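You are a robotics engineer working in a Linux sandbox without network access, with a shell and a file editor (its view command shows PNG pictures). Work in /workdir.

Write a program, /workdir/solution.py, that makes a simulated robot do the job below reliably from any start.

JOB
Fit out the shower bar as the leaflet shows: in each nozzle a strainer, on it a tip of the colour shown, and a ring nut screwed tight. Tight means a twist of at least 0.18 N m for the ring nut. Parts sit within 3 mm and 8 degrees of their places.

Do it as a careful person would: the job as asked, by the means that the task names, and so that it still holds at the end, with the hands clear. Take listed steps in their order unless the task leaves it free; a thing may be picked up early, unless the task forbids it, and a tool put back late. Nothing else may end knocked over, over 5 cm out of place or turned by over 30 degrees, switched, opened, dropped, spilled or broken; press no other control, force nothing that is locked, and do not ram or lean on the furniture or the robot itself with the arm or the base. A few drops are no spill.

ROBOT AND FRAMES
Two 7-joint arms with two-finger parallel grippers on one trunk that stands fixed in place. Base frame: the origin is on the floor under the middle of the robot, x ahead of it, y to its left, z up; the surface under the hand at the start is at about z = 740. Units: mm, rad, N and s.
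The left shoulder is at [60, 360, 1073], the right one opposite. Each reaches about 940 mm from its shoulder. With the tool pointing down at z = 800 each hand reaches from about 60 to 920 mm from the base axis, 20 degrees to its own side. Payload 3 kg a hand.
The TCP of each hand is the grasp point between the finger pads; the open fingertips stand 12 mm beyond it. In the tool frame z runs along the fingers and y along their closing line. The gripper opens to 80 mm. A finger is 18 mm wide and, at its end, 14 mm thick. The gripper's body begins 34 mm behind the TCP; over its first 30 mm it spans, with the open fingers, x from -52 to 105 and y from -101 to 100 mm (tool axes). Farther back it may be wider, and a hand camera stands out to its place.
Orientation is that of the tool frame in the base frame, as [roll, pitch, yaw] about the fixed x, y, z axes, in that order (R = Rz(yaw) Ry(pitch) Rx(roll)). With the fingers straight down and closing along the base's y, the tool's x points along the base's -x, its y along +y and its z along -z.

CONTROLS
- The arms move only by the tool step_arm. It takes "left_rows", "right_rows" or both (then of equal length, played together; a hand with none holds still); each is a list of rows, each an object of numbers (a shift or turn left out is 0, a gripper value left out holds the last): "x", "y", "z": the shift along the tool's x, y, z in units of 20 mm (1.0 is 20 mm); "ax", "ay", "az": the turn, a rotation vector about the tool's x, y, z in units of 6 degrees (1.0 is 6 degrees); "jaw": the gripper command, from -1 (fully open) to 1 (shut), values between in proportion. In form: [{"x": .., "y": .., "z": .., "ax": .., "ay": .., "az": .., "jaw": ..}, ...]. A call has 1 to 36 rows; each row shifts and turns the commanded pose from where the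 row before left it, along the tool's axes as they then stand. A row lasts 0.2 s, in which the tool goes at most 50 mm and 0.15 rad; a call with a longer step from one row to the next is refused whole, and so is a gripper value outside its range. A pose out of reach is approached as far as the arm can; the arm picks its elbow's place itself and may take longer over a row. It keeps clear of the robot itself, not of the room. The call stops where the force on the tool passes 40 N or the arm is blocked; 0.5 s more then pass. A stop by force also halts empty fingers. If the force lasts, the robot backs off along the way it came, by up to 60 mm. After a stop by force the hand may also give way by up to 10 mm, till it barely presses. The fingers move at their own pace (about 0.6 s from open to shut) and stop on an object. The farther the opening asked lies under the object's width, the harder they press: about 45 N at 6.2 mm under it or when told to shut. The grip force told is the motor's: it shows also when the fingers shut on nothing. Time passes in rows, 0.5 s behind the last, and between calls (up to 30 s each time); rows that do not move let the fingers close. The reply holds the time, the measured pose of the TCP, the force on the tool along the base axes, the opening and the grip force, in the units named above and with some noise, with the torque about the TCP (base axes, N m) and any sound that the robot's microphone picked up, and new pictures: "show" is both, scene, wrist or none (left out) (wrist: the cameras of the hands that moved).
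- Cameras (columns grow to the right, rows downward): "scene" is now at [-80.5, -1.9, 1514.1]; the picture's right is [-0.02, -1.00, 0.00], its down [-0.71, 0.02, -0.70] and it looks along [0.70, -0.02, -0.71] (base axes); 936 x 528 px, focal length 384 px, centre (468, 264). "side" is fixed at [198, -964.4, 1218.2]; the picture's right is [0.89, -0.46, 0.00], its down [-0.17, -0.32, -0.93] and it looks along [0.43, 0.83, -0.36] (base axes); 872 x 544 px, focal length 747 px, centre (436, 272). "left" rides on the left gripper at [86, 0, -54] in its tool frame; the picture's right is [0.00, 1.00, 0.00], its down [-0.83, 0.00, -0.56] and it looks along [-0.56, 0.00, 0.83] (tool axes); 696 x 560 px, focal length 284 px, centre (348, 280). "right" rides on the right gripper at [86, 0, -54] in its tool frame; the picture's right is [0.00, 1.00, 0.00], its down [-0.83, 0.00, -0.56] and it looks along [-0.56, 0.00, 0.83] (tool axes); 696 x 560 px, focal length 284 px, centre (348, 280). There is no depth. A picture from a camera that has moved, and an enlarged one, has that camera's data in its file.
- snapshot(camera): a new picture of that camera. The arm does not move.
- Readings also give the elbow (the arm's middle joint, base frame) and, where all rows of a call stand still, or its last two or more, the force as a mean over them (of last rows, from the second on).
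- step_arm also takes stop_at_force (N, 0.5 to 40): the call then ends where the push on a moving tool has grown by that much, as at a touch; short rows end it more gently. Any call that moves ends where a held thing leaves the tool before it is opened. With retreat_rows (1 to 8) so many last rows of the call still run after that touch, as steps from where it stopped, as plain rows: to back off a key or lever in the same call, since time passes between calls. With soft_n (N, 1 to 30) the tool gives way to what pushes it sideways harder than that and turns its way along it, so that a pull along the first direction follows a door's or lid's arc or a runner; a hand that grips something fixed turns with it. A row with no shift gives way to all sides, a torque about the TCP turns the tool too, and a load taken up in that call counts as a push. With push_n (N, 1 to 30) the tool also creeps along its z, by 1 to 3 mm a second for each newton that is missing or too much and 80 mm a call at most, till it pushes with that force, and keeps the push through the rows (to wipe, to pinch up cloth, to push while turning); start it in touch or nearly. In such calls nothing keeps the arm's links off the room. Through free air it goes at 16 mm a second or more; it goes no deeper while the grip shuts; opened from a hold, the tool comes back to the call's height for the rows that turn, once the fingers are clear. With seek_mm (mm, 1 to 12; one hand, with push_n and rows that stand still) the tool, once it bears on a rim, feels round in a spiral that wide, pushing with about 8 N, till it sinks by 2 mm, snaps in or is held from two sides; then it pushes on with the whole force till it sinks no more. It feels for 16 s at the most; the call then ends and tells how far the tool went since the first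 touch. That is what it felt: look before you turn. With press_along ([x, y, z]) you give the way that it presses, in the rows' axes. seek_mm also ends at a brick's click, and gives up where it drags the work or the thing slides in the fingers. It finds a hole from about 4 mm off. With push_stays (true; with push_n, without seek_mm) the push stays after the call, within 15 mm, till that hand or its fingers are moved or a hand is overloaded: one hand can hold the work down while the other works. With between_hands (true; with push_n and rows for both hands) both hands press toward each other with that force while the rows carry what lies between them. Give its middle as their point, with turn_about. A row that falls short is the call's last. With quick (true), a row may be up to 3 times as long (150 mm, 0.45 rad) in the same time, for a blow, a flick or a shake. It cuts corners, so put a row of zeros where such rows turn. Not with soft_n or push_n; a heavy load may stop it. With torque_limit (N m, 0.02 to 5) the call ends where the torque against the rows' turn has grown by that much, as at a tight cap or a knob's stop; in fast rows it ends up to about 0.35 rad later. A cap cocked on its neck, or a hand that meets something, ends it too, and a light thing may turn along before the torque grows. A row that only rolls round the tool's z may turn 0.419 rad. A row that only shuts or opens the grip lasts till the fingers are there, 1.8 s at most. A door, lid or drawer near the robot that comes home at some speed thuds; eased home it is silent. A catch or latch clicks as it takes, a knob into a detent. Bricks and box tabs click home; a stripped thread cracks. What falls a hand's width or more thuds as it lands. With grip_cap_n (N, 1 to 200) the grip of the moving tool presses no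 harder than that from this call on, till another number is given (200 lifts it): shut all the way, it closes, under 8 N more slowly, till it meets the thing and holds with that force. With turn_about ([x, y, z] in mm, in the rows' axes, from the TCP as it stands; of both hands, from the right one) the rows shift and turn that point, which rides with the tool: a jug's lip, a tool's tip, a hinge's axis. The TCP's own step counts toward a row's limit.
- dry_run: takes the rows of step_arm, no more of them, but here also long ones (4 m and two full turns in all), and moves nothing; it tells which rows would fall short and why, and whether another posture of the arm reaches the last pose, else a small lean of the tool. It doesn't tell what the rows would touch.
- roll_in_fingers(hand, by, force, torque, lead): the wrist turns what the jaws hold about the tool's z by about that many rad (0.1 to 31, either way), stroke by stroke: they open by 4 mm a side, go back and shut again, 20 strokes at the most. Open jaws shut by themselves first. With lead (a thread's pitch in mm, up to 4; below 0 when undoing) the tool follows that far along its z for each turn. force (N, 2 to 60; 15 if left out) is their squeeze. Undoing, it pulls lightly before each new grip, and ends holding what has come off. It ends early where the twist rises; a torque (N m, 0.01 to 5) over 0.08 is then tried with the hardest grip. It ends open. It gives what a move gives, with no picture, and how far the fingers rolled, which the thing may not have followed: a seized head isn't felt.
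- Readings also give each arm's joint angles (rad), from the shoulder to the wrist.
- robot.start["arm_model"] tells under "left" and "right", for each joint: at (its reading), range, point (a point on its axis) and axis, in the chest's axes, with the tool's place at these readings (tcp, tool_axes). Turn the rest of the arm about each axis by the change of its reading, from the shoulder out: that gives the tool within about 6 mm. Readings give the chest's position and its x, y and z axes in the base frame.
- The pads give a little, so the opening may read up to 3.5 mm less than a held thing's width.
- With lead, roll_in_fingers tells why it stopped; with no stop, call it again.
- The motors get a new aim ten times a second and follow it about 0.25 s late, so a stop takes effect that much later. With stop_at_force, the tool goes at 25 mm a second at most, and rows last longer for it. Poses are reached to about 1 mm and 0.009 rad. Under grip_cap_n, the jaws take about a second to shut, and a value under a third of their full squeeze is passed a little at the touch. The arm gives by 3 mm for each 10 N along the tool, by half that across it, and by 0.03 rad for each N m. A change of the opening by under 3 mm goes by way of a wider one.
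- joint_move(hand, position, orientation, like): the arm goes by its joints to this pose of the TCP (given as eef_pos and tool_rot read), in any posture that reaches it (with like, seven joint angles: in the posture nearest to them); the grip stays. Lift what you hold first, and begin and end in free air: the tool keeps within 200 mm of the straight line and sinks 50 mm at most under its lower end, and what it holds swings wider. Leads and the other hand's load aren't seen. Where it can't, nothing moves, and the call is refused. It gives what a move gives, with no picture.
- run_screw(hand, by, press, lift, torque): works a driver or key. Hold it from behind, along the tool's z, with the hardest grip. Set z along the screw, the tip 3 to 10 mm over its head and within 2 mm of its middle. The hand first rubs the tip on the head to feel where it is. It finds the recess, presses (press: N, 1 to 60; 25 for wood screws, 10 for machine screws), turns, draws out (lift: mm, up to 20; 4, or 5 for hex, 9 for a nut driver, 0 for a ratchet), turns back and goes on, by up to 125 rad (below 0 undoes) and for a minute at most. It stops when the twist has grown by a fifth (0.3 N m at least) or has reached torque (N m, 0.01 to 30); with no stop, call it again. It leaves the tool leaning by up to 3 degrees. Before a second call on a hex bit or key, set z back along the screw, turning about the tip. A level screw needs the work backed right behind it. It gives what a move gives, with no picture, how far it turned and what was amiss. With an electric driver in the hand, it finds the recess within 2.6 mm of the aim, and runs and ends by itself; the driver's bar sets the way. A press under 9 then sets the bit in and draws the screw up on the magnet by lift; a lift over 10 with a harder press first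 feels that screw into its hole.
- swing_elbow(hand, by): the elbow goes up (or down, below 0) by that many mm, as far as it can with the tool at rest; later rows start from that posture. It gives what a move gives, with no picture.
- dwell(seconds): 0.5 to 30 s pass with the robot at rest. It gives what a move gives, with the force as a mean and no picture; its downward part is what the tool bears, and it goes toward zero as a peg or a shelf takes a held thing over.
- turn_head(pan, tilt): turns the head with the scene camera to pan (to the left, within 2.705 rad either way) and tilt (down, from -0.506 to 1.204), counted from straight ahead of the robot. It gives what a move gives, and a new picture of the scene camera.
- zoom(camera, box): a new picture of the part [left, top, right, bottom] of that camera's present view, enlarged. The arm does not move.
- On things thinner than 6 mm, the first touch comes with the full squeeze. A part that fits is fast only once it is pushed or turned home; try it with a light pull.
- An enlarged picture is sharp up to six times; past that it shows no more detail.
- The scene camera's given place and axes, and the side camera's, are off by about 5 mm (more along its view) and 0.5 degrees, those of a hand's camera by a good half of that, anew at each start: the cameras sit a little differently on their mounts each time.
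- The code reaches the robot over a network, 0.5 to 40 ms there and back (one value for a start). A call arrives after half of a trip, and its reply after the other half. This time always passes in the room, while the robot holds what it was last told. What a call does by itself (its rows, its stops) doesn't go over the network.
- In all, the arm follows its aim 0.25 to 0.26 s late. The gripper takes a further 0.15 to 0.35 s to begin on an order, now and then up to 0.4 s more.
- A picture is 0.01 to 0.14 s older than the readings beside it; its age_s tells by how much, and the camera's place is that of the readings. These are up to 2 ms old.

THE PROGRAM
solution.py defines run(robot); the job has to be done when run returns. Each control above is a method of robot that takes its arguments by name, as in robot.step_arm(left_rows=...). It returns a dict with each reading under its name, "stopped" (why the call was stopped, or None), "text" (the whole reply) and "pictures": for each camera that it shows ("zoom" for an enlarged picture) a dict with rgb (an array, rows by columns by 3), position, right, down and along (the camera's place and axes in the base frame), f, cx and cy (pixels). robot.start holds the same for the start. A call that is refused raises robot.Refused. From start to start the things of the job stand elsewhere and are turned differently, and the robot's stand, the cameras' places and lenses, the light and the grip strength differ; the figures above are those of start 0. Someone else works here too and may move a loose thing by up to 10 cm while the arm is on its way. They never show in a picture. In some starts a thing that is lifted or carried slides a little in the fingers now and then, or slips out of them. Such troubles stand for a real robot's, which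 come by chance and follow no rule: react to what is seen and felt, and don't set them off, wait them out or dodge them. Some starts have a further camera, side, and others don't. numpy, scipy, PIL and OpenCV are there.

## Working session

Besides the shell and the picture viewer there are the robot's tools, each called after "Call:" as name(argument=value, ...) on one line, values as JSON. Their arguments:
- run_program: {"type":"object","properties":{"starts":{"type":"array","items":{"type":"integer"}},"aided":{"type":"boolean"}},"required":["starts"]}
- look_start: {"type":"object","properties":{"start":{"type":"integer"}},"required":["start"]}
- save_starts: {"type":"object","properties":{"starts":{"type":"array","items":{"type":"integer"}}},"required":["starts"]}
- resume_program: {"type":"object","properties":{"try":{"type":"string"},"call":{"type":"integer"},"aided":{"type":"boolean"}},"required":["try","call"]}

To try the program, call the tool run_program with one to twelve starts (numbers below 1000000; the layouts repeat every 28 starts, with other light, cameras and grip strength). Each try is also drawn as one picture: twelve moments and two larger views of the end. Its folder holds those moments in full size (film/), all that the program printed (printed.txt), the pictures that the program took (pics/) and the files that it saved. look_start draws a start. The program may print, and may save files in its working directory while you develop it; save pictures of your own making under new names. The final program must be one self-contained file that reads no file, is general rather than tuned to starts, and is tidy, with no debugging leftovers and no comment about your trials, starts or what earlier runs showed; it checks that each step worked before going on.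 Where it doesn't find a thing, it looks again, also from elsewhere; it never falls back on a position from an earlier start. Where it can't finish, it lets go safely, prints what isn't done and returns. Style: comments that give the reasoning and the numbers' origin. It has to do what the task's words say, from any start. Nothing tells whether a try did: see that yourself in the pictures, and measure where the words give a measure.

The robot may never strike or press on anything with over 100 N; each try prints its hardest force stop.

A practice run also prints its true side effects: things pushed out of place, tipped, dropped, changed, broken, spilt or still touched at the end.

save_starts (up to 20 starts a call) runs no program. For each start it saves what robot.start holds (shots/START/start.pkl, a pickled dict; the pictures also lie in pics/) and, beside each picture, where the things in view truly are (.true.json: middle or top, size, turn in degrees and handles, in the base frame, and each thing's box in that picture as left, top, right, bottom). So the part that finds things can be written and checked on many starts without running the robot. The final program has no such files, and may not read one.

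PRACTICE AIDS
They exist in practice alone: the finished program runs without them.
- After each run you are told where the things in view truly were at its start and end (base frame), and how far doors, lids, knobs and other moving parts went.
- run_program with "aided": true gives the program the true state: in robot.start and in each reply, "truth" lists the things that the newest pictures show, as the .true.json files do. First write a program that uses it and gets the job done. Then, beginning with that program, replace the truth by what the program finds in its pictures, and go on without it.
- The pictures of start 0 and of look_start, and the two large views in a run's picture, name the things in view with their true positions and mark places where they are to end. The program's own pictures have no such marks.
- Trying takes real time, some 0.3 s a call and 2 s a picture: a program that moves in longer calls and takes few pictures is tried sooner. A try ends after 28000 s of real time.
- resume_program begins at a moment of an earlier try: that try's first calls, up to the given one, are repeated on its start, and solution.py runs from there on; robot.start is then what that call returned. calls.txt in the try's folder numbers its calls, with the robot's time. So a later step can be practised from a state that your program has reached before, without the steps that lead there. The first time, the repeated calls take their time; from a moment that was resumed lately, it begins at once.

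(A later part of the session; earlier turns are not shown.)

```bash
                self.robot.dwell(seconds=2.5)
            if not self.held:
                break
            try:
                self.put_down()
            except Trouble as trouble:
                print(trouble)
        else:
            raise GiveUp('a part cannot be put down')
        for arm in self.crew.arms:
            if arm.opening < 40 and arm.reply[arm.side + '_grip_force'] > 3:
                arm.grip(arm.opening + 14)

    def stand_back(self):
        for action in (self.free_hands, *(lambda arm=arm: self.crew.park(arm) for arm in self.crew.arms)):
            try:
                action()
            except (Trouble, GiveUp, self.robot.Refused) as reason:
                print('While standing back:', reason)


def showing(part):
    """From what height a fitted part shows: a strainer's basket is down in the nozzle."""
    return 20.0 if part.shape is STRAINER else -1.0


def run(robot):
    Job(robot).run()
EOF
python3 - <<'EOF'
p='/workdir/src/50_moves.py';s=open(p).read()
s=s.replace('''    def park(self, arm):
        if length(arm.tcp - self.parking(arm).tcp) > 20:
            self.route(arm, self.parking(arm))
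''','''    def is_parked(self, arm):
        return arm is None or length(arm.tcp - self.parking(arm).tcp) < 20

    def park(self, arm):
        if not self.is_parked(arm):
            self.route(arm, self.parking(arm))
''')
s=s.replace('''        if stop or length(arm.tcp - goal.tcp) > 15:
            raise Trouble(f'the {arm.side} hand did not get through: {stop}')
''','''        self.check(arm, goal, stop)

    @staticmethod
    def check(arm, goal, stop):
        if stop:
            raise Trouble(stop)
        if length(arm.tcp - goal.tcp) > 8 or length(rotvec(goal.axes @ arm.axes.T)) > 0.04:
            raise Trouble(f'the {arm.side} arm does not reach its pose')
''')
s=s.replace("skin = hand_skin(max(arm.opening, opening or 0)) if skin is None else skin","skin = hand_skin(round(max(arm.opening, opening or 0))) if skin is None else skin")
open(p,'w').write(s)
EOF
cat > exp/dev.py <<'EOF'


# ======== development harness (not part of the solution) ========
import builtins, sys, time, traceback, pickle
np.set_printoptions(precision=2, suppress=True, linewidth=220)
_LOG = open('log.txt', 'w'); _S = dict(t=0.0, n=0, truth=None, depth=0, job=None, calls=0)
def log(*a):
    builtins.print('%6.1f' % _S['t'], ' ' * _S['depth'], *a, file=_LOG, flush=True)
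def print(*a):
    log('PRINT', *a); builtins.print('%.0f' % _S['t'], *[str(x)[:110] for x in a])
def _p(p): return 'None' if p is None else '%s y%.0f l%.0f' % (p.tcp.round(1), p.yaw / DEG, p.lean / DEG)
def _part(p): return '%s %s t%.1f' % (p.colour, p.foot.round(1), p.tilt / DEG)
def _desc(a):
    if isinstance(a, Move): return 'Move(%.1f %s %s pick %s op %s put %s noz %s)' % (a.cost, a.arm and a.arm.side, _part(a.part), _p(a.pick), a.opening, _p(a.put), a.nozzle)
    if isinstance(a, Part): return _part(a)
    if isinstance(a, Pose): return _p(a)
    if isinstance(a, Arm): return a.side
    return str(a)[:40]
def _trace(cls, name):
    f = getattr(cls, name)
    def g(self, *a, **k):
        log(name, *[_desc(x) for x in a]); _S['depth'] += 1
        try: return f(self, *a, **k)
        finally: _S['depth'] -= 1
    setattr(cls, name, g)
for _n in ('search', 'examine', 'fetch', 'put_down', 'screw', 'free_hands', 'let_go', 'stand_back'): _trace(Job, _n)
_fit = Job.fit
def _fit2(self, move):
    log('fit'); _S['depth'] += 1
    try: return _fit(self, move)
    finally: _S['depth'] -= 1
Job.fit = _fit2
_note = Arm.note
def _note2(self, reply):
    _note(self, reply); _S['t'] = max(_S['t'], reply['t']); _S['truth'] = reply.get('truth', _S['truth'])
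Arm.note = _note2
_play = Arm.play
def _play2(self, frames, opening=None, **k):
    r = _play(self, frames, opening, **k)
    extra = [l[:100] for l in self.reply['text'].split('\n') if any(w in l for w in ('sound', 'heard', 'thud', 'click', 'crack'))]
    if r or extra or 'torque_limit' in k or k.get('stop_at_force', 9) < 4 or opening == 0:
        log('play', len(frames), k, _p(self.pose), 'err', (self.tcp - frames[-1][0]).round(1), 'w', self.opening, 'F', self.force, 'M', self.moment, (r or '')[:85], *extra)
    return r
Arm.play = _play2
_cal = Crew.calibrate
def _cal2(s, arm):
    q, m = _cal(s, arm); log('cal', arm.side, q[:3], q[3:6] / DEG, q[6:9], round(q[9] / DEG, 2), 'n', len(m) // 2, 'med', np.median(abs(m)).round(3), 'max', abs(m).max().round(2), 'off', arm.offset, 'bias', arm.bias)
Crew.calibrate = _cal2
_gb = Crew.get_bearings
def _gb2(s):
    _gb(s); log('bar', s.bench.bar, 'leaflet', s.bench.leaflet, 'holder', s.bench.holder)
Crew.get_bearings = _gb2
_upd = Bench.update
def _upd2(s, view):
    old = list(s.loose); _upd(s, view)
    new, gone = [p for p in s.loose if p not in old], [p for p in old if p not in s.loose]
    if new or gone: log('update +', *['%s%s/%.0f' % (p.colour, p.foot[:2].round(), p.doubt) for p in new], '-', *['%s%s' % (p.colour, p.foot[:2].round()) for p in gone])
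Bench.update = _upd2
_fp = fit_part
_VIEWS = []
def fit_part(views, guess, slack, roam, frame=np.eye(3), pivot=None, above=-1.0):
    part, support = _fp(views, guess, slack, roam, frame, pivot, above)
    who = sys._getframe(1).f_code.co_name
    if who in ('calibrate', '<genexpr>') : return part, support
    _S['n'] += 1; t = ''
    if _S['truth']:
        near = [x for x in _S['truth'] if x['name'] == {STRAINER: 'nozzle strainer', TIP: 'nozzle tip', NUT: 'ring nut'}.get(part.shape)]
        if near:
            x = min(near, key=lambda x: length(x['centre'] - part.middle)); t = 'truth %s t%s' % ((x['centre'] - part.middle).round(1), x['tilt'])
    log('#%d' % _S['n'], who, _part(part), 'd', (part.foot - guess.foot), 's %.2f' % support, t)
    v = views[0]; img = np.clip(v.rgb[..., ::-1] * 1.3, 0, 255).astype(np.uint8).copy()
    for uv in v.camera.project(find_marks(v, part, .3, 0, above).points):
        cv2.circle(img, tuple(np.round((uv - .5) * 8).astype(int).tolist()), 9, (255, 0, 255), -1, cv2.LINE_AA, 3)
    cv2.putText(img, '#%d %s %.2f' % (_S['n'], who, support), (8, 28), 0, .9, (255, 255, 255), 2)
    cv2.imwrite('f%03d.jpg' % _S['n'], img, [1, 80])
    _VIEWS.append(dict(n=_S['n'], who=who, guess=(guess.colour, guess.foot, guess.axis), fit=(part.foot, part.axis), support=support, slack=slack, roam=roam, frame=frame, pivot=pivot, above=above,
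                       cams=[(v.camera.origin, v.camera.axes, v.camera.f, v.camera.centre) for v in views], hand=(v.hand_tcp, v.hand_axes)))
    return part, support
_ap = any_pose
def any_pose(views, patches, colour):
    part, support = _ap(views, patches, colour); log('any_pose', _part(part), part.axis, 's %.2f' % support); return part, support
def run(robot):
    t0 = time.time()
    try:
        job = _S['job'] = Job(robot)
        for hook in HOOKS: hook(job)
        job.run()
    except Exception:
        log(traceback.format_exc()); raise
    finally:
        pickle.dump(_VIEWS, open('fits.pkl', 'wb')); log('real', round(time.time() - t0), 'cpu', round(time.process_time()))
HOOKS = []
EOF
cat > tmp/t8.py <<'EOF'
exec(open('/workdir/tools/lib.py').read())
import time
class R: pass
def _p(p): return 'None' if p is None else 'y%.0f l%.0f' % (p.yaw / DEG, p.lean / DEG)
print(abs(tool_axes(.7,.3)-turn(.7*UP)@turn([0,-.3,0])@np.diag([-1.,1,-1])).max())
for s in map(int,sys.argv[1:]):
    r=R();r.start=pickle.load(open(f'shots/{s}/start.pkl','rb'))
    j=Job(r);c=j.crew
    for a in c.arms: a.wood=wood_tint(a.view(r.start['pictures'][a.side],80))
    views=[a.view(r.start['pictures'][a.side],80) for a in c.arms]
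    b=c.bench;b.find_bar(views);b.find_leaflet_and_holder(views)
    b.bar=Fixture(np.array([b.holder.centre[0]//50*50+120,round((b.bar.centre[1]-30)/50)*50+30,740.]),0.)
    T={}
    for cam in('scene','left','right','side'):
        if os.path.exists(f'shots/{s}/pics/000_{cam}.true.json'):
            for t_ in json.load(open(f'shots/{s}/pics/000_{cam}.true.json'))['things']:T[(t_['name'],*t_['centre'])]=t_
    tips=['red','red','yellow','yellow','blue']
    for t_ in T.values():
        col={'nozzle strainer':'green','ring nut':'black'}.get(t_['name']) or (tips.pop(0) if t_['name']=='nozzle tip' else None)
        if col: b.loose.append(Part(col,at_height(t_['centre'],740),UP))
    print('start',s,len(b.loose),end=': ');t0=time.time()
    if j.missing(): print('missing');continue
    out=[]
    for k in range(40):
        if not any(j.open_nozzles(col) for col in SHAPE):break
        try:m=j.next_move()
        except GiveUp as e: out.append('GIVEUP %s %s'%(e,[p.foot for p in b.loose]));break
        b.loose.remove(m.part)
        if m.nozzle is None:
            held=in_hand(m.part,m.pick.tcp,m.pick.axes);put=j.planner.set_down(m.arm,held,j.planner.free_spots(m.part.foot),b.blocks())[1]
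            b.loose.append(Part(m.part.colour,at_height(put.carry(held.foot),740),UP))
            out.append('R%s%s(%s %.0f)'%(m.part.colour[:3],m.part.foot[:2],_p(m.pick),m.cost))
        else:
            b.stacks[m.nozzle].append(Part(m.part.colour,b.nozzle(m.nozzle).foot+SEAT[m.part.shape]*UP,UP))
            out.append('%s%d%s'%(m.arm.side[0],m.nozzle,'' if m.cost<2.5 else '(%s>%s %.0f)'%(_p(m.pick),_p(m.put),m.cost)))
            if m.part.shape is NUT:
                a,p,st=j.planner.strokes(m.nozzle)
                if st<4.8:out.append('S%s%.0f/%.0f'%(a.side[0],p.lean/DEG,st/DEG))
    print(*out,'%.0fs'%(time.time()-t0))
EOF
python3 tmp/t8.py $(seq 0 13)
```

```text
2.220446049250313e-16
start 0 15: r0 r1 l4 l3 l2(y-15 l14>y-31 l14 4) r0 Rbla[ 750. -319.](y48 l0 8) Rbla[ 662. -372.](y-1 l0 8) Ryel[ 561. -183.](y19 l0 8) Ryel[ 583. -389.](y-3 l0 8) GIVEUP no hand can get at a red tip [array([ 822., -215.,  740.]), array([ 612., -130.,  740.]), array([ 745., -536.,  740.]), array([ 505., -113.,  740.]), array([694., -93., 740.]), array([490.,  30., 740.]), array([580., -30., 740.]), array([550., 120., 740.]), array([430., -60., 740.])] 19s
start 1 15: r0 r1 l4 r2 l3(y-21 l14>y-30 l14 4) r0 l4 r1 r3 r2 r3 r0 r1 Sr0/120 r2 Sr0/120 r4 Sl0/120 4s
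start 2 15: r0 r1 l4 l3 l2(y-16 l14>y-31 l14 4) r0 l4 r1 r3 Rbla[714. -45.](y-182 l0 9) Rbla[ 612. -209.](y15 l0 8) Rbla[ 776. -345.](y46 l0 8) Rbla[ 715. -434.](y-6 l0 8) GIVEUP no hand can get at a blue tip [array([ 747., -147.,  740.]), array([577.,  -6., 740.]), array([460., -90., 740.]), array([ 610., -180.,  740.]), array([430.,  60., 740.]), array([670., -90., 740.])] 49s
start 3 15: l4 l2 l1 r0 Rred[702. 190.](y0 l7 9) Rblu[588. 244.](y-12 l0 8) Rred[723.  75.](y183 l-7 11) GIVEUP no hand can get at a strainer [array([738., 246., 740.]), array([ 537., -206.,  740.]), array([626., 154., 740.]), array([643., -10., 740.]), array([ 662., -120.,  740.]), array([ 773., -281.,  740.]), array([ 838., -134.,  740.]), array([514., -68., 740.]), array([490.,  90., 740.]), array([430.,   0., 740.]), array([580.,  60., 740.])] 24s
start 4 15: Ryel[736. -35.](y-180 l-14 14) r1 l4 l3 l2(y-74 l14>y-31 l14 4) r0(y-1 l14>y12 l14 8) r0 l4 r1 r3 r2 r2 l4 r0 r3 Sr7/70 GIVEUP no hand can get at a ring nut [array([ 947., -316.,  740.])] 9s
start 5 15: r0 r2 l4 r1 l3(y-12 l14>y-30 l14 4) r0 r4 r1 r3 r2 r0 r3 r2 Sr0/120 r1 Sr0/120 GIVEUP no hand can get at a ring nut [array([ 824., -112.,  740.])] 16s
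start 6 15: r1 r2 l3 l4 r0(y22 l14>y16 l14 4) l4 r0 l3 r1(y4 l0>y21 l0 6) Rbla[ 687. -191.](y15 l0 8) Rbla[ 587. -286.](y8 l0 8) Rbla[ 741. -396.](y-3 l0 8) GIVEUP no hand can get at a blue tip [array([ 822., -113.,  740.]), array([ 611., -440.,  740.]), array([ 462., -101.,  740.]), array([ 610., -150.,  740.]), array([520.,  30., 740.]), array([640., -30., 740.])] 19s
start 7 15: Rred[736. -43.](y-181 l-7 17) l4 l3 l2(y-85 l14>y-31 l14 4) l1(y-26 l28>y-35 l28 7) Rbla[664. -45.](y43 l0 9) Rbla[ 695. -115.](y6 l0 8) GIVEUP no hand can get at a strainer [array([546.,  88., 740.]), array([740.,  14., 740.]), array([537.,  29., 740.]), array([537., -95., 740.]), array([546., 162., 740.]), array([ 662., -177.,  740.]), array([ 608., -248.,  740.]), array([822., -37., 740.]), array([430., -30., 740.]), array([430.,  90., 740.]), array([640., -90., 740.])] 22s
start 8 15: l4 r0 l2 l3 r1(y182 l-7>y-36 l-7 3) l4 r0 l3 r1 l2 r0 r1 Sr0/120 l3 r2 Sl0/120 GIVEUP no hand can get at a ring nut [array([815., -53., 740.])] 13s
start 9 15: Rbla[ 811. -190.](y-2 l0 12) r0 r1 r3 l4 Rbla[703. -60.](y10 l7 9) Rred[ 680. -160.](y18 l0 8) Rblu[ 721. -188.](y180 l-7 13) GIVEUP no hand can get at a strainer [array([501., -45., 740.]), array([742.,  10., 740.]), array([ 611., -316.,  740.]), array([821.,  20., 740.]), array([ 884., -423.,  740.]), array([ 634., -252.,  740.]), array([ 747., -575.,  740.]), array([430.,  90., 740.]), array([ 580., -120.,  740.]), array([550.,  60., 740.]), array([670., -90., 740.])] 52s
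start 10 15: Rred[731.  74.](y183 l-14 12) Rbla[726. -92.](y172 l-7 12) l4 l2 l3 r1 Ryel[704. -38.](y-3 l7 10) GIVEUP no hand can get at a strainer [array([572., -32., 740.]), array([863.,   2., 740.]), array([819.,  34., 740.]), array([593.,  47., 740.]), array([ 626., -220.,  740.]), array([ 639., -154.,  740.]), array([ 745., -417.,  740.]), array([ 532., -166.,  740.]), array([430.,  60., 740.]), array([430., -90., 740.]), array([670., -30., 740.])] 20s
start 11 15: Rred[725.  -9.](y-179 l-7 10) Rbla[ 840. -123.](y2 l14 15) r0 l4 l3 l2 Rred[ 689. -135.](y5 l0 8) GIVEUP no hand can get at a strainer [array([742.,  71., 740.]), array([ 675., -240.,  740.]), array([814.,  -2., 740.]), array([ 551., -265.,  740.]), array([ 608., -217.,  740.]), array([670., -78., 740.]), array([ 558., -390.,  740.]), array([ 771., -317.,  740.]), array([520.,  60., 740.]), array([430.,   0., 740.]), array([ 520., -120.,  740.])] 17s
start 12 15: r0 r1 r2 l4(y-90 l7>y-21 l7 7) r3(y-1 l21>y25 l21 8) r0 Rblu[ 754. -142.](y2 l7 10) GIVEUP no hand can get at a red tip [array([889.,  94., 740.]), array([ 610., -119.,  740.]), array([636., -53., 740.]), array([896., -71., 740.]), array([ 676., -397.,  740.]), array([ 834., -432.,  740.]), array([ 742., -383.,  740.]), array([ 708., -303.,  740.]), array([490., -60., 740.])] 14s
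start 13 15: Ryel[ 806. -197.](y-3 l-7 14) r0 r1 r2 l4 l3(y-4 l21>y-33 l21 5) r0(y177 l0>y4 l0 5) Ryel[ 676. -171.](y17 l0 8) Rbla[ 856. -359.](y15 l7 9) Rbla[ 647. -226.](y13 l0 8) Rbla[ 680. -300.](y6 l0 8) Rbla[ 807. -448.](y-22 l0 8) GIVEUP no hand can get at a red tip [array([ 851., -159.,  740.]), array([ 741., -128.,  740.]), array([ 827., -513.,  740.]), array([490.,  30., 740.]), array([ 520., -120.,  740.]), array([430., -60., 740.]), array([ 610., -180.,  740.]), array([550., 120., 740.]), array([550., -30., 740.])] 57s
```

```bash
cd /workdir && ls && wc -l src/*.py && cat src/10_base.py src/15_parts.py src/30_arm.py
```

```text
exp
lib0.py
old
pics
runs
shots
solution.py
src
start0
tmp
tools
   64 src/10_base.py
  110 src/15_parts.py
  239 src/20_vision.py
  218 src/30_arm.py
  206 src/40_bench.py
  163 src/50_moves.py
  203 src/60_plan.py
  395 src/70_job.py
 1598 total
import math
from dataclasses import dataclass
from functools import cache

import cv2
import numpy as np
from scipy.ndimage import map_coordinates
from scipy.optimize import least_squares
from scipy.spatial.transform import Rotation

# ---------------------------------------------------------------------------------------------
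# Geometry (mm and rad, base frame)
# ---------------------------------------------------------------------------------------------

DEG = math.pi / 180
UP = np.array([0.0, 0.0, 1.0])
LEVEL = np.array([1.0, 1.0, 0.0])        # drops the height from a vector
BENCH_Z = 740.0


def length(v):
    return float(np.linalg.norm(v))


def turn(rotvec):
    return Rotation.from_rotvec(rotvec).as_matrix()


def rotvec(matrix):
    return Rotation.from_matrix(matrix).as_rotvec()


def wrap(angle, middle=0.0):
    return middle + (angle - middle + math.pi) % (2 * math.pi) - math.pi


def heading(angle):
    return np.array([math.cos(angle), math.sin(angle), 0.0])


def at_height(point, z):
    return np.array([point[0], point[1], z], float)


def tool_axes(yaw, lean):
    """Tool frame with a level closing line. At yaw 0 the hand's camera is on the robot's side;
    lean 0 is fingers down, and more lowers the camera's side."""
    ahead, closing = heading(yaw), heading(yaw + math.pi / 2)
    along = math.sin(lean) * ahead - math.cos(lean) * UP
    return np.stack([-math.cos(lean) * ahead - math.sin(lean) * UP, closing, along], 1)


def frame_along(axis):
    """Some frame whose z is the axis."""
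    x = np.cross([0.0, 1.0, 0.0] if abs(axis[1]) < 0.9 else [1.0, 0.0, 0.0], axis)
    x /= length(x)
    return np.stack([x, np.cross(axis, x), axis], 1)


def box_skin(low, high, spacing):
    """Points all over the faces of a box."""
    ticks = [np.linspace(a, b, math.ceil((b - a) / spacing) + 1) for a, b in zip(low, high)]
    points = np.stack(np.meshgrid(*ticks), -1).reshape(-1, 3)
    return points[((points == low) | (points == high)).any(1)]


# ---------------------------------------------------------------------------------------------
# The things of the job. Sizes were measured in enlarged hand camera pictures from several sides.
# ---------------------------------------------------------------------------------------------

class Shape:
    """A turned part, given by (radius, height over its foot) pairs.

    section goes round the cut face, rings are the edges that show crisply, flanks are the walls
    whose outline shows, and lumps are the convex pieces that carry the part's colour.
    """

    CELL = 0.1

    def __init__(self, section, rings, flanks=(), lumps=()):
        self.rings, self.flanks, self.lumps = rings, flanks, lumps
        self.section = np.array(section, float)
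        self.radius, self.height = self.section.max(0)
        # The cut face as a picture, mirrored about the axis and a shade thin, so that the
        # part's own skin does not count as hiding an edge.
        solid = np.zeros((600, 600), np.uint8)
        for side in (-1, 1):
            cv2.fillPoly(solid, [self._cells(self.section * [side, 1])], 1)
        self._solid = cv2.erode(solid, np.ones((5, 5), np.uint8))

    def _cells(self, pairs):
        return np.clip(np.round(pairs / self.CELL) + [300, 100], 0, 599).astype(np.int32)

    def edges(self, eye, above):
        """Points and tangents of the edges seen from the eye, all in the part's own frame."""
        points, tangents = [], []
        for r, z in self.rings:
            a = np.linspace(0, 2 * math.pi, int(5 * r) + 8, endpoint=False)
            points.append(np.stack([r * np.cos(a), r * np.sin(a), np.full_like(a, z)], 1))
            tangents.append(np.stack([-np.sin(a), np.cos(a), 0 * a], 1))
        for (r0, z0), (r1, z1) in self.flanks:
            cosine = (r0 + (r1 - r0) / (z1 - z0) * (eye[2] - z0)) / (length(eye[:2]) + 1e-6)
            for side in (-1, 1) if abs(cosine) < 1 else ():
                out = heading(math.atan2(eye[1], eye[0]) + side * math.acos(cosine))
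                line = np.linspace(r0 * out + z0 * UP, r1 * out + z1 * UP, int(z1 - z0))[1:-1]
                points.append(line)
                tangents.append(np.tile((r1 - r0) / (z1 - z0) * out + UP, (len(line), 1)))
        points, tangents = np.concatenate(points), np.concatenate(tangents)
        rays = (eye - points) / np.linalg.norm(eye - points, axis=1, keepdims=True)
        walk = points[:, None] + rays[:, None] * np.geomspace(0.6, 45, 24)[:, None]
        cells = self._cells(np.stack([np.hypot(walk[..., 0], walk[..., 1]), walk[..., 2]], -1))
        seen = ~self._solid[cells[..., 1], cells[..., 0]].any(1) & (points[:, 2] >= above)
        return points[seen], tangents[seen]


NOZZLE = Shape(section=[(9.52, -9), (13, -9), (13, -1.1), (11.92, 0), (9.52, 0)],
               rings=[(9.52, 0), (11.92, 0)])
STRAINER = Shape(
    section=[(0, 0), (7, 0), (7.9, 1), (7.9, 23), (10.9, 23), (10.9, 30.8), (10.2, 31.4), (4.4, 31.4), (4.4, 35.4),
             (3.7, 36.3), (0, 36.3)],
    rings=[(7.7, 1.2), (10.9, 22.8), (10.85, 30.8), (3.7, 36.3)],
    flanks=[((7.9, 1), (7.9, 23)), ((10.9, 23), (10.9, 31))],
    lumps=[[(10.9, 23), (10.9, 31)], [(4.4, 31), (4.2, 36)]])
TIP = Shape(
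    section=[(5, 0), (11, 0), (11, 4), (8, 4), (8, 18), (6.4, 22), (2.5, 22), (2.5, 6), (5, 6)],
    rings=[(5, 0), (11, 0), (11, 4), (6.4, 22), (2.5, 22)],
    flanks=[((8, 4), (8, 18))],
    lumps=[[(11, 0), (11, 4)], [(8, 4), (8, 18), (6.4, 22)]])
NUT = Shape(
    section=[(13.3, 0), (16.5, 0), (17.6, 1.5), (17.6, 24), (16.5, 25.6), (8.6, 25.6), (8.6, 22), (13.3, 22)],
    rings=[(13.3, 0), (16.5, 0), (16.5, 25.6), (8.6, 25.6)],
    flanks=[((18.2, 1.5), (18.2, 24))],
    lumps=[[(16.5, 0), (18.2, 1.5), (18.2, 24), (16.5, 25.6)]])
SHAPE = {'green': STRAINER, 'red': TIP, 'yellow': TIP, 'blue': TIP, 'black': NUT}


@dataclass(eq=False)
class Part:
    colour: str
    foot: np.ndarray
    axis: np.ndarray                     # from the foot to the top
    doubt: float = 0.5                   # how far off the place may be, mm

    @property
    def shape(self):
        return SHAPE.get(self.colour, NOZZLE)

    @property
    def middle(self):
        return self.foot + self.axis * self.shape.height / 2

    @property
    def core(self):
        """Middle of what carries the colour: a strainer has it on its collar only."""
        return self.foot + self.axis * 28 if self.shape is STRAINER else self.middle

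    @property
    def tilt(self):
        return math.acos(np.clip(self.axis[2], -1, 1))

    def hoops(self, pairs, n=24):
        """Points round the part at these (radius, height) pairs."""
        a = np.linspace(0, 2 * math.pi, n, endpoint=False)
        local = [np.stack([r * np.cos(a), r * np.sin(a), np.full(n, z)], 1) for r, z in pairs]
        return self.foot + np.concatenate(local) @ frame_along(self.axis).T

    def moved(self, shift=0.0, rotation=np.eye(3), pivot=0.0):
        return Part(self.colour, pivot + shift + rotation @ (self.foot - pivot), rotation @ self.axis)

    def copy(self):
        return self.moved()

    def take_pose(self, other):
        self.foot, self.axis, self.doubt = other.foot, other.axis, other.doubt


# ---------------------------------------------------------------------------------------------
# The arms
# ---------------------------------------------------------------------------------------------

CAMERA_PLACE = np.array([86.0, 0.0, -54.0])
# The hand as boxes in the tool frame, from the robot's description and from pictures of it.
HAND_BOXES = [((-22, -101, -50), (22, 101, -34)), ((-31, -101, -105), (31, 101, -50)),     # body
              ((-52, -25, -90), (-28, 25, -42)),                                           # plug
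              ((74, -13, -86), (111, 13, -43)), ((30, -5, -97), (81, 5, -66)),             # camera
              ((-50, -50, -250), (50, 50, -105))]                                          # wrist
HAND_SKIN = np.concatenate([box_skin(low, high, 9 if high[2] > -100 else 25) for low, high in HAND_BOXES])


def finger_boxes(opening):
    boxes = [((-9.5, 0, -14), (9.5, 14, 12)), ((-10.5, 0, -36), (10.5, 27, -14))]
    return [(np.add(low, [0, opening / 2, 0]) * [1, side, 1], np.add(high, [0, opening / 2, 0]) * [1, side, 1])
            for low, high in boxes for side in (-1, 1)]


@cache
def hand_skin(opening):
    fingers = [box_skin(np.minimum(a, b), np.maximum(a, b), 5) for a, b in finger_boxes(opening)]
    return np.concatenate([HAND_SKIN] + fingers)


def clearance(pose, skin, blocks):
    """The gap between the hand and the nearest block, as far as it is under 40 mm."""
    points, gap = pose.carry(skin), 40.0
    for block in blocks:
        near = points if block.slope else points[points[:, 2] < block.top + gap]
        if len(near) and block.clearance(at_height(pose.tcp, BENCH_Z)[None]) < 300:
            gap = min(gap, block.clearance(near))
    return gap


@dataclass
class Pose:
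    tcp: np.ndarray
    yaw: float = 0.0
    lean: float = 0.0

    @property
    def axes(self):
        return tool_axes(self.yaw, self.lean)

    def shifted(self, shift):
        return Pose(self.tcp + shift, self.yaw, self.lean)

    def carry(self, points):
        """From the tool frame to the base frame."""
        return self.tcp + points @ self.axes.T

    def steps_to(self, other, pace):
        """Poses on the straight way to the other, `pace` mm and 0.13 rad apart at most."""
        shift, yaw, lean = other.tcp - self.tcp, other.yaw - self.yaw, other.lean - self.lean
        count = max(1, math.ceil(max(length(shift) / pace, math.hypot(yaw, lean) / 0.13)))
        return [Pose(self.tcp + s * shift, self.yaw + s * yaw, self.lean + s * lean)
                for s in np.arange(1, count + 1) / count]


class Arm:
    """One arm with its gripper and its camera."""

    def __init__(self, robot, side):
        self.robot, self.side = robot, side
        self.sign = 1 if side == 'left' else -1
        self.shoulder = np.array([60.0, 360.0 * self.sign, 1073.0])
        self.mount = np.zeros(6)         # how the camera really sits, see Job.calibrate
        self.offset = np.zeros(3)        # from this arm's figures to the frame both arms share
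        self.wood = np.zeros(3)
        picture = robot.start['pictures'][side]
        told = self.told_camera(picture)
        # The pose readings and the camera's told place differ by a steady mm or two.
        self.bias = np.zeros(3)
        self.note(robot.start)
        self.bias = told.origin - self.tcp - self.axes @ CAMERA_PLACE
        self.lens = Camera(CAMERA_PLACE, self.axes.T @ told.axes, told.f, told.centre)
        self.size = np.array(picture['rgb'].shape[1::-1])
        self.forget_aim()

    # --- readings ---

    def note(self, reply):
        self.reply = reply
        self.axes = Rotation.from_euler('xyz', reply[self.side + '_tool_rot']).as_matrix()
        self.opening = reply[self.side + '_gripper_width']
        self.force = np.array(reply[self.side + '_wrist_force'])
        self.moment = np.array(reply[self.side + '_moment'])

    @property
    def tcp(self):
        return self.reply[self.side + '_eef_pos'] + self.bias + self.offset

    @property
    def pose(self):
        yaw = wrap(math.atan2(-self.axes[0, 1], self.axes[1, 1]), self.middle_yaw(self.tcp))
        return Pose(self.tcp, yaw, math.atan2(self.axes[:, 2] @ heading(yaw), -self.axes[2, 2]))

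    def forget_aim(self):
        """Rows count from the commanded pose. After a stop that is the measured one."""
        self.aim_tcp, self.aim_axes = self.tcp - self.offset, self.axes

    # --- reach ---

    def azimuth(self, point):
        return math.atan2(point[1] - self.shoulder[1], point[0] - self.shoulder[0])

    def middle_yaw(self, point):
        """The last joint turns 164 degrees each way from here, by the arm model's ranges."""
        return self.azimuth(point) - self.sign * 45 * DEG

    def reaches(self, pose, spare=1.0):
        """By the arm model the wrist's centre lies 207 mm back along the tool and 88 mm to the
        side, and at most 719 mm from the shoulder. Some of that and of the turn is kept spare."""
        along = pose.axes[:, 2]
        span = pose.tcp - 207 * along - self.shoulder
        wrist = math.hypot(span @ along, length(np.cross(span, along)) - 88)
        return (300 < wrist < 718 - 10 * spare
                and abs(pose.yaw - self.middle_yaw(pose.tcp)) < (162 - 16 * spare) * DEG)

    # --- moving ---

    def rows(self, frames):
        """Rows that take the commanded pose through these (tcp, axes)."""
        rows, tcp, axes = [], self.aim_tcp + self.offset, self.aim_axes
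        for next_tcp, next_axes in frames:
            step = np.append(axes.T @ (next_tcp - tcp) / 20, rotvec(axes.T @ next_axes) / (6 * DEG))
            rows.append(dict(zip(('x', 'y', 'z', 'ax', 'ay', 'az'), np.round(step, 5).tolist())))
            tcp, axes = next_tcp, next_axes
        return rows

    def play(self, frames, opening=None, **options):
        """Run through the frames, a row each. Returns why the robot stopped, or None."""
        for first in range(0, len(frames), 36):
            batch = frames[first:first + 36]
            rows = self.rows(batch)
            if opening is not None:
                rows[0]['jaw'] = 1 - opening / 40
            self.note(self.robot.step_arm(**{self.side + '_rows': rows}, **options))
            self.aim_tcp, self.aim_axes = batch[-1][0] - self.offset, batch[-1][1]
            if self.reply['stopped']:
                self.forget_aim()
                return self.reply['stopped']
        return None

    def follow(self, poses, pace=40.0, **options):
        """Straight legs through the poses. A row's rest at each keeps the arm from cutting the
        corner, and two at the end let it come to rest for a picture."""
        steps = []
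        for start, end in zip([self.pose] + poses, poses):
            if length(end.tcp - start.tcp) + 100 * length(rotvec(end.axes @ start.axes.T)) > 2:
                steps += start.steps_to(end, pace) + [end]
        return self.play([(step.tcp, step.axes) for step in steps + poses[-1:]], **options)

    def slide(self, shift, pace, **options):
        """A straight move from the commanded pose, which keeps what settle has made up for."""
        count = max(1, math.ceil(length(shift) / pace))
        start = self.aim_tcp + self.offset
        return self.play([(start + shift * (k + 1) / count, self.aim_axes) for k in range(count)], **options)

    def settle(self, pose):
        """The arm comes to rest in steps of about 1 mm and 0.009 rad: go to the nearest."""
        for _ in range(5):
            shift, spin = pose.tcp - self.tcp, rotvec(pose.axes @ self.axes.T)
            shift = np.where(abs(shift) > [0.55, 0.55, 1.2], np.round(shift), 0)
            spin = np.where(abs(spin) > 0.0065, spin, 0)
            if not (shift.any() or spin.any()) or length(shift) > 20 or length(spin) > 0.1:
                return
            if self.play([(self.aim_tcp + self.offset + shift, turn(spin) @ self.aim_axes)]):
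                return

    def twist(self, angle, pace=0.14, sink=0.0, **options):
        """Turn about the vertical through the TCP (anticlockwise from above) and sink meanwhile."""
        count = max(1, math.ceil(abs(angle) / pace))
        tcp, axes = self.aim_tcp + self.offset, self.aim_axes
        return self.play([(tcp - s * sink * UP, turn(s * angle * UP) @ axes)
                          for s in np.arange(1, count + 1) / count], **options)

    def grip(self, opening, squeeze=200):
        self.slide(np.zeros(3), 1, opening=opening, grip_cap_n=squeeze)

    # --- looking ---

    def told_camera(self, picture):
        axes = np.stack([picture['right'], picture['down'], picture['along']], 1)
        return Camera(picture['position'] + self.offset, axes, float(picture['f']),
                      np.array([picture['cx'], picture['cy']], float))

    def camera_at(self, tcp, axes):
        lens = self.lens
        return Camera(tcp + axes @ lens.origin, axes @ lens.axes, lens.f, lens.centre).remounted(self.mount)

    def view(self, picture, opening):
        told = self.told_camera(picture)
        view = View(picture['rgb'], told.remounted(self.mount), self.wood)
        view.hand_axes = told.axes @ self.lens.axes.T
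        view.hand_tcp = told.origin - view.hand_axes @ CAMERA_PLACE
        boxes = finger_boxes(opening) + [((-22, -101, -44), (22, 101, -36))]
        skins = [box_skin(np.minimum(a, b) - 1.5, np.maximum(a, b) + 1.5, 300) for a, b in boxes]
        view.hidden = view.cover([view.hand_tcp + skin @ view.hand_axes.T for skin in skins])
        return view

    def snapshot(self):
        return self.robot.snapshot(camera=self.side)['pictures'][self.side]

    def zoom(self, point, radius):
        """An enlarged picture of all within `radius` of the point, six times at most."""
        camera = self.camera_at(self.tcp, self.axes)
        share = np.clip(2 * radius * camera.scale(point) / self.size[1], 1 / 6, 1)
        half = self.size * share / 2
        middle = np.clip(camera.project(point), half, self.size - half)
        box = np.round(np.append(middle - half, middle + half)).astype(int).tolist()
        return self.robot.zoom(camera=self.side, box=box)['pictures']['zoom']

    def look(self, point=None, radius=None):
        return self.view(self.snapshot() if point is None else self.zoom(point, radius), self.opening)
```

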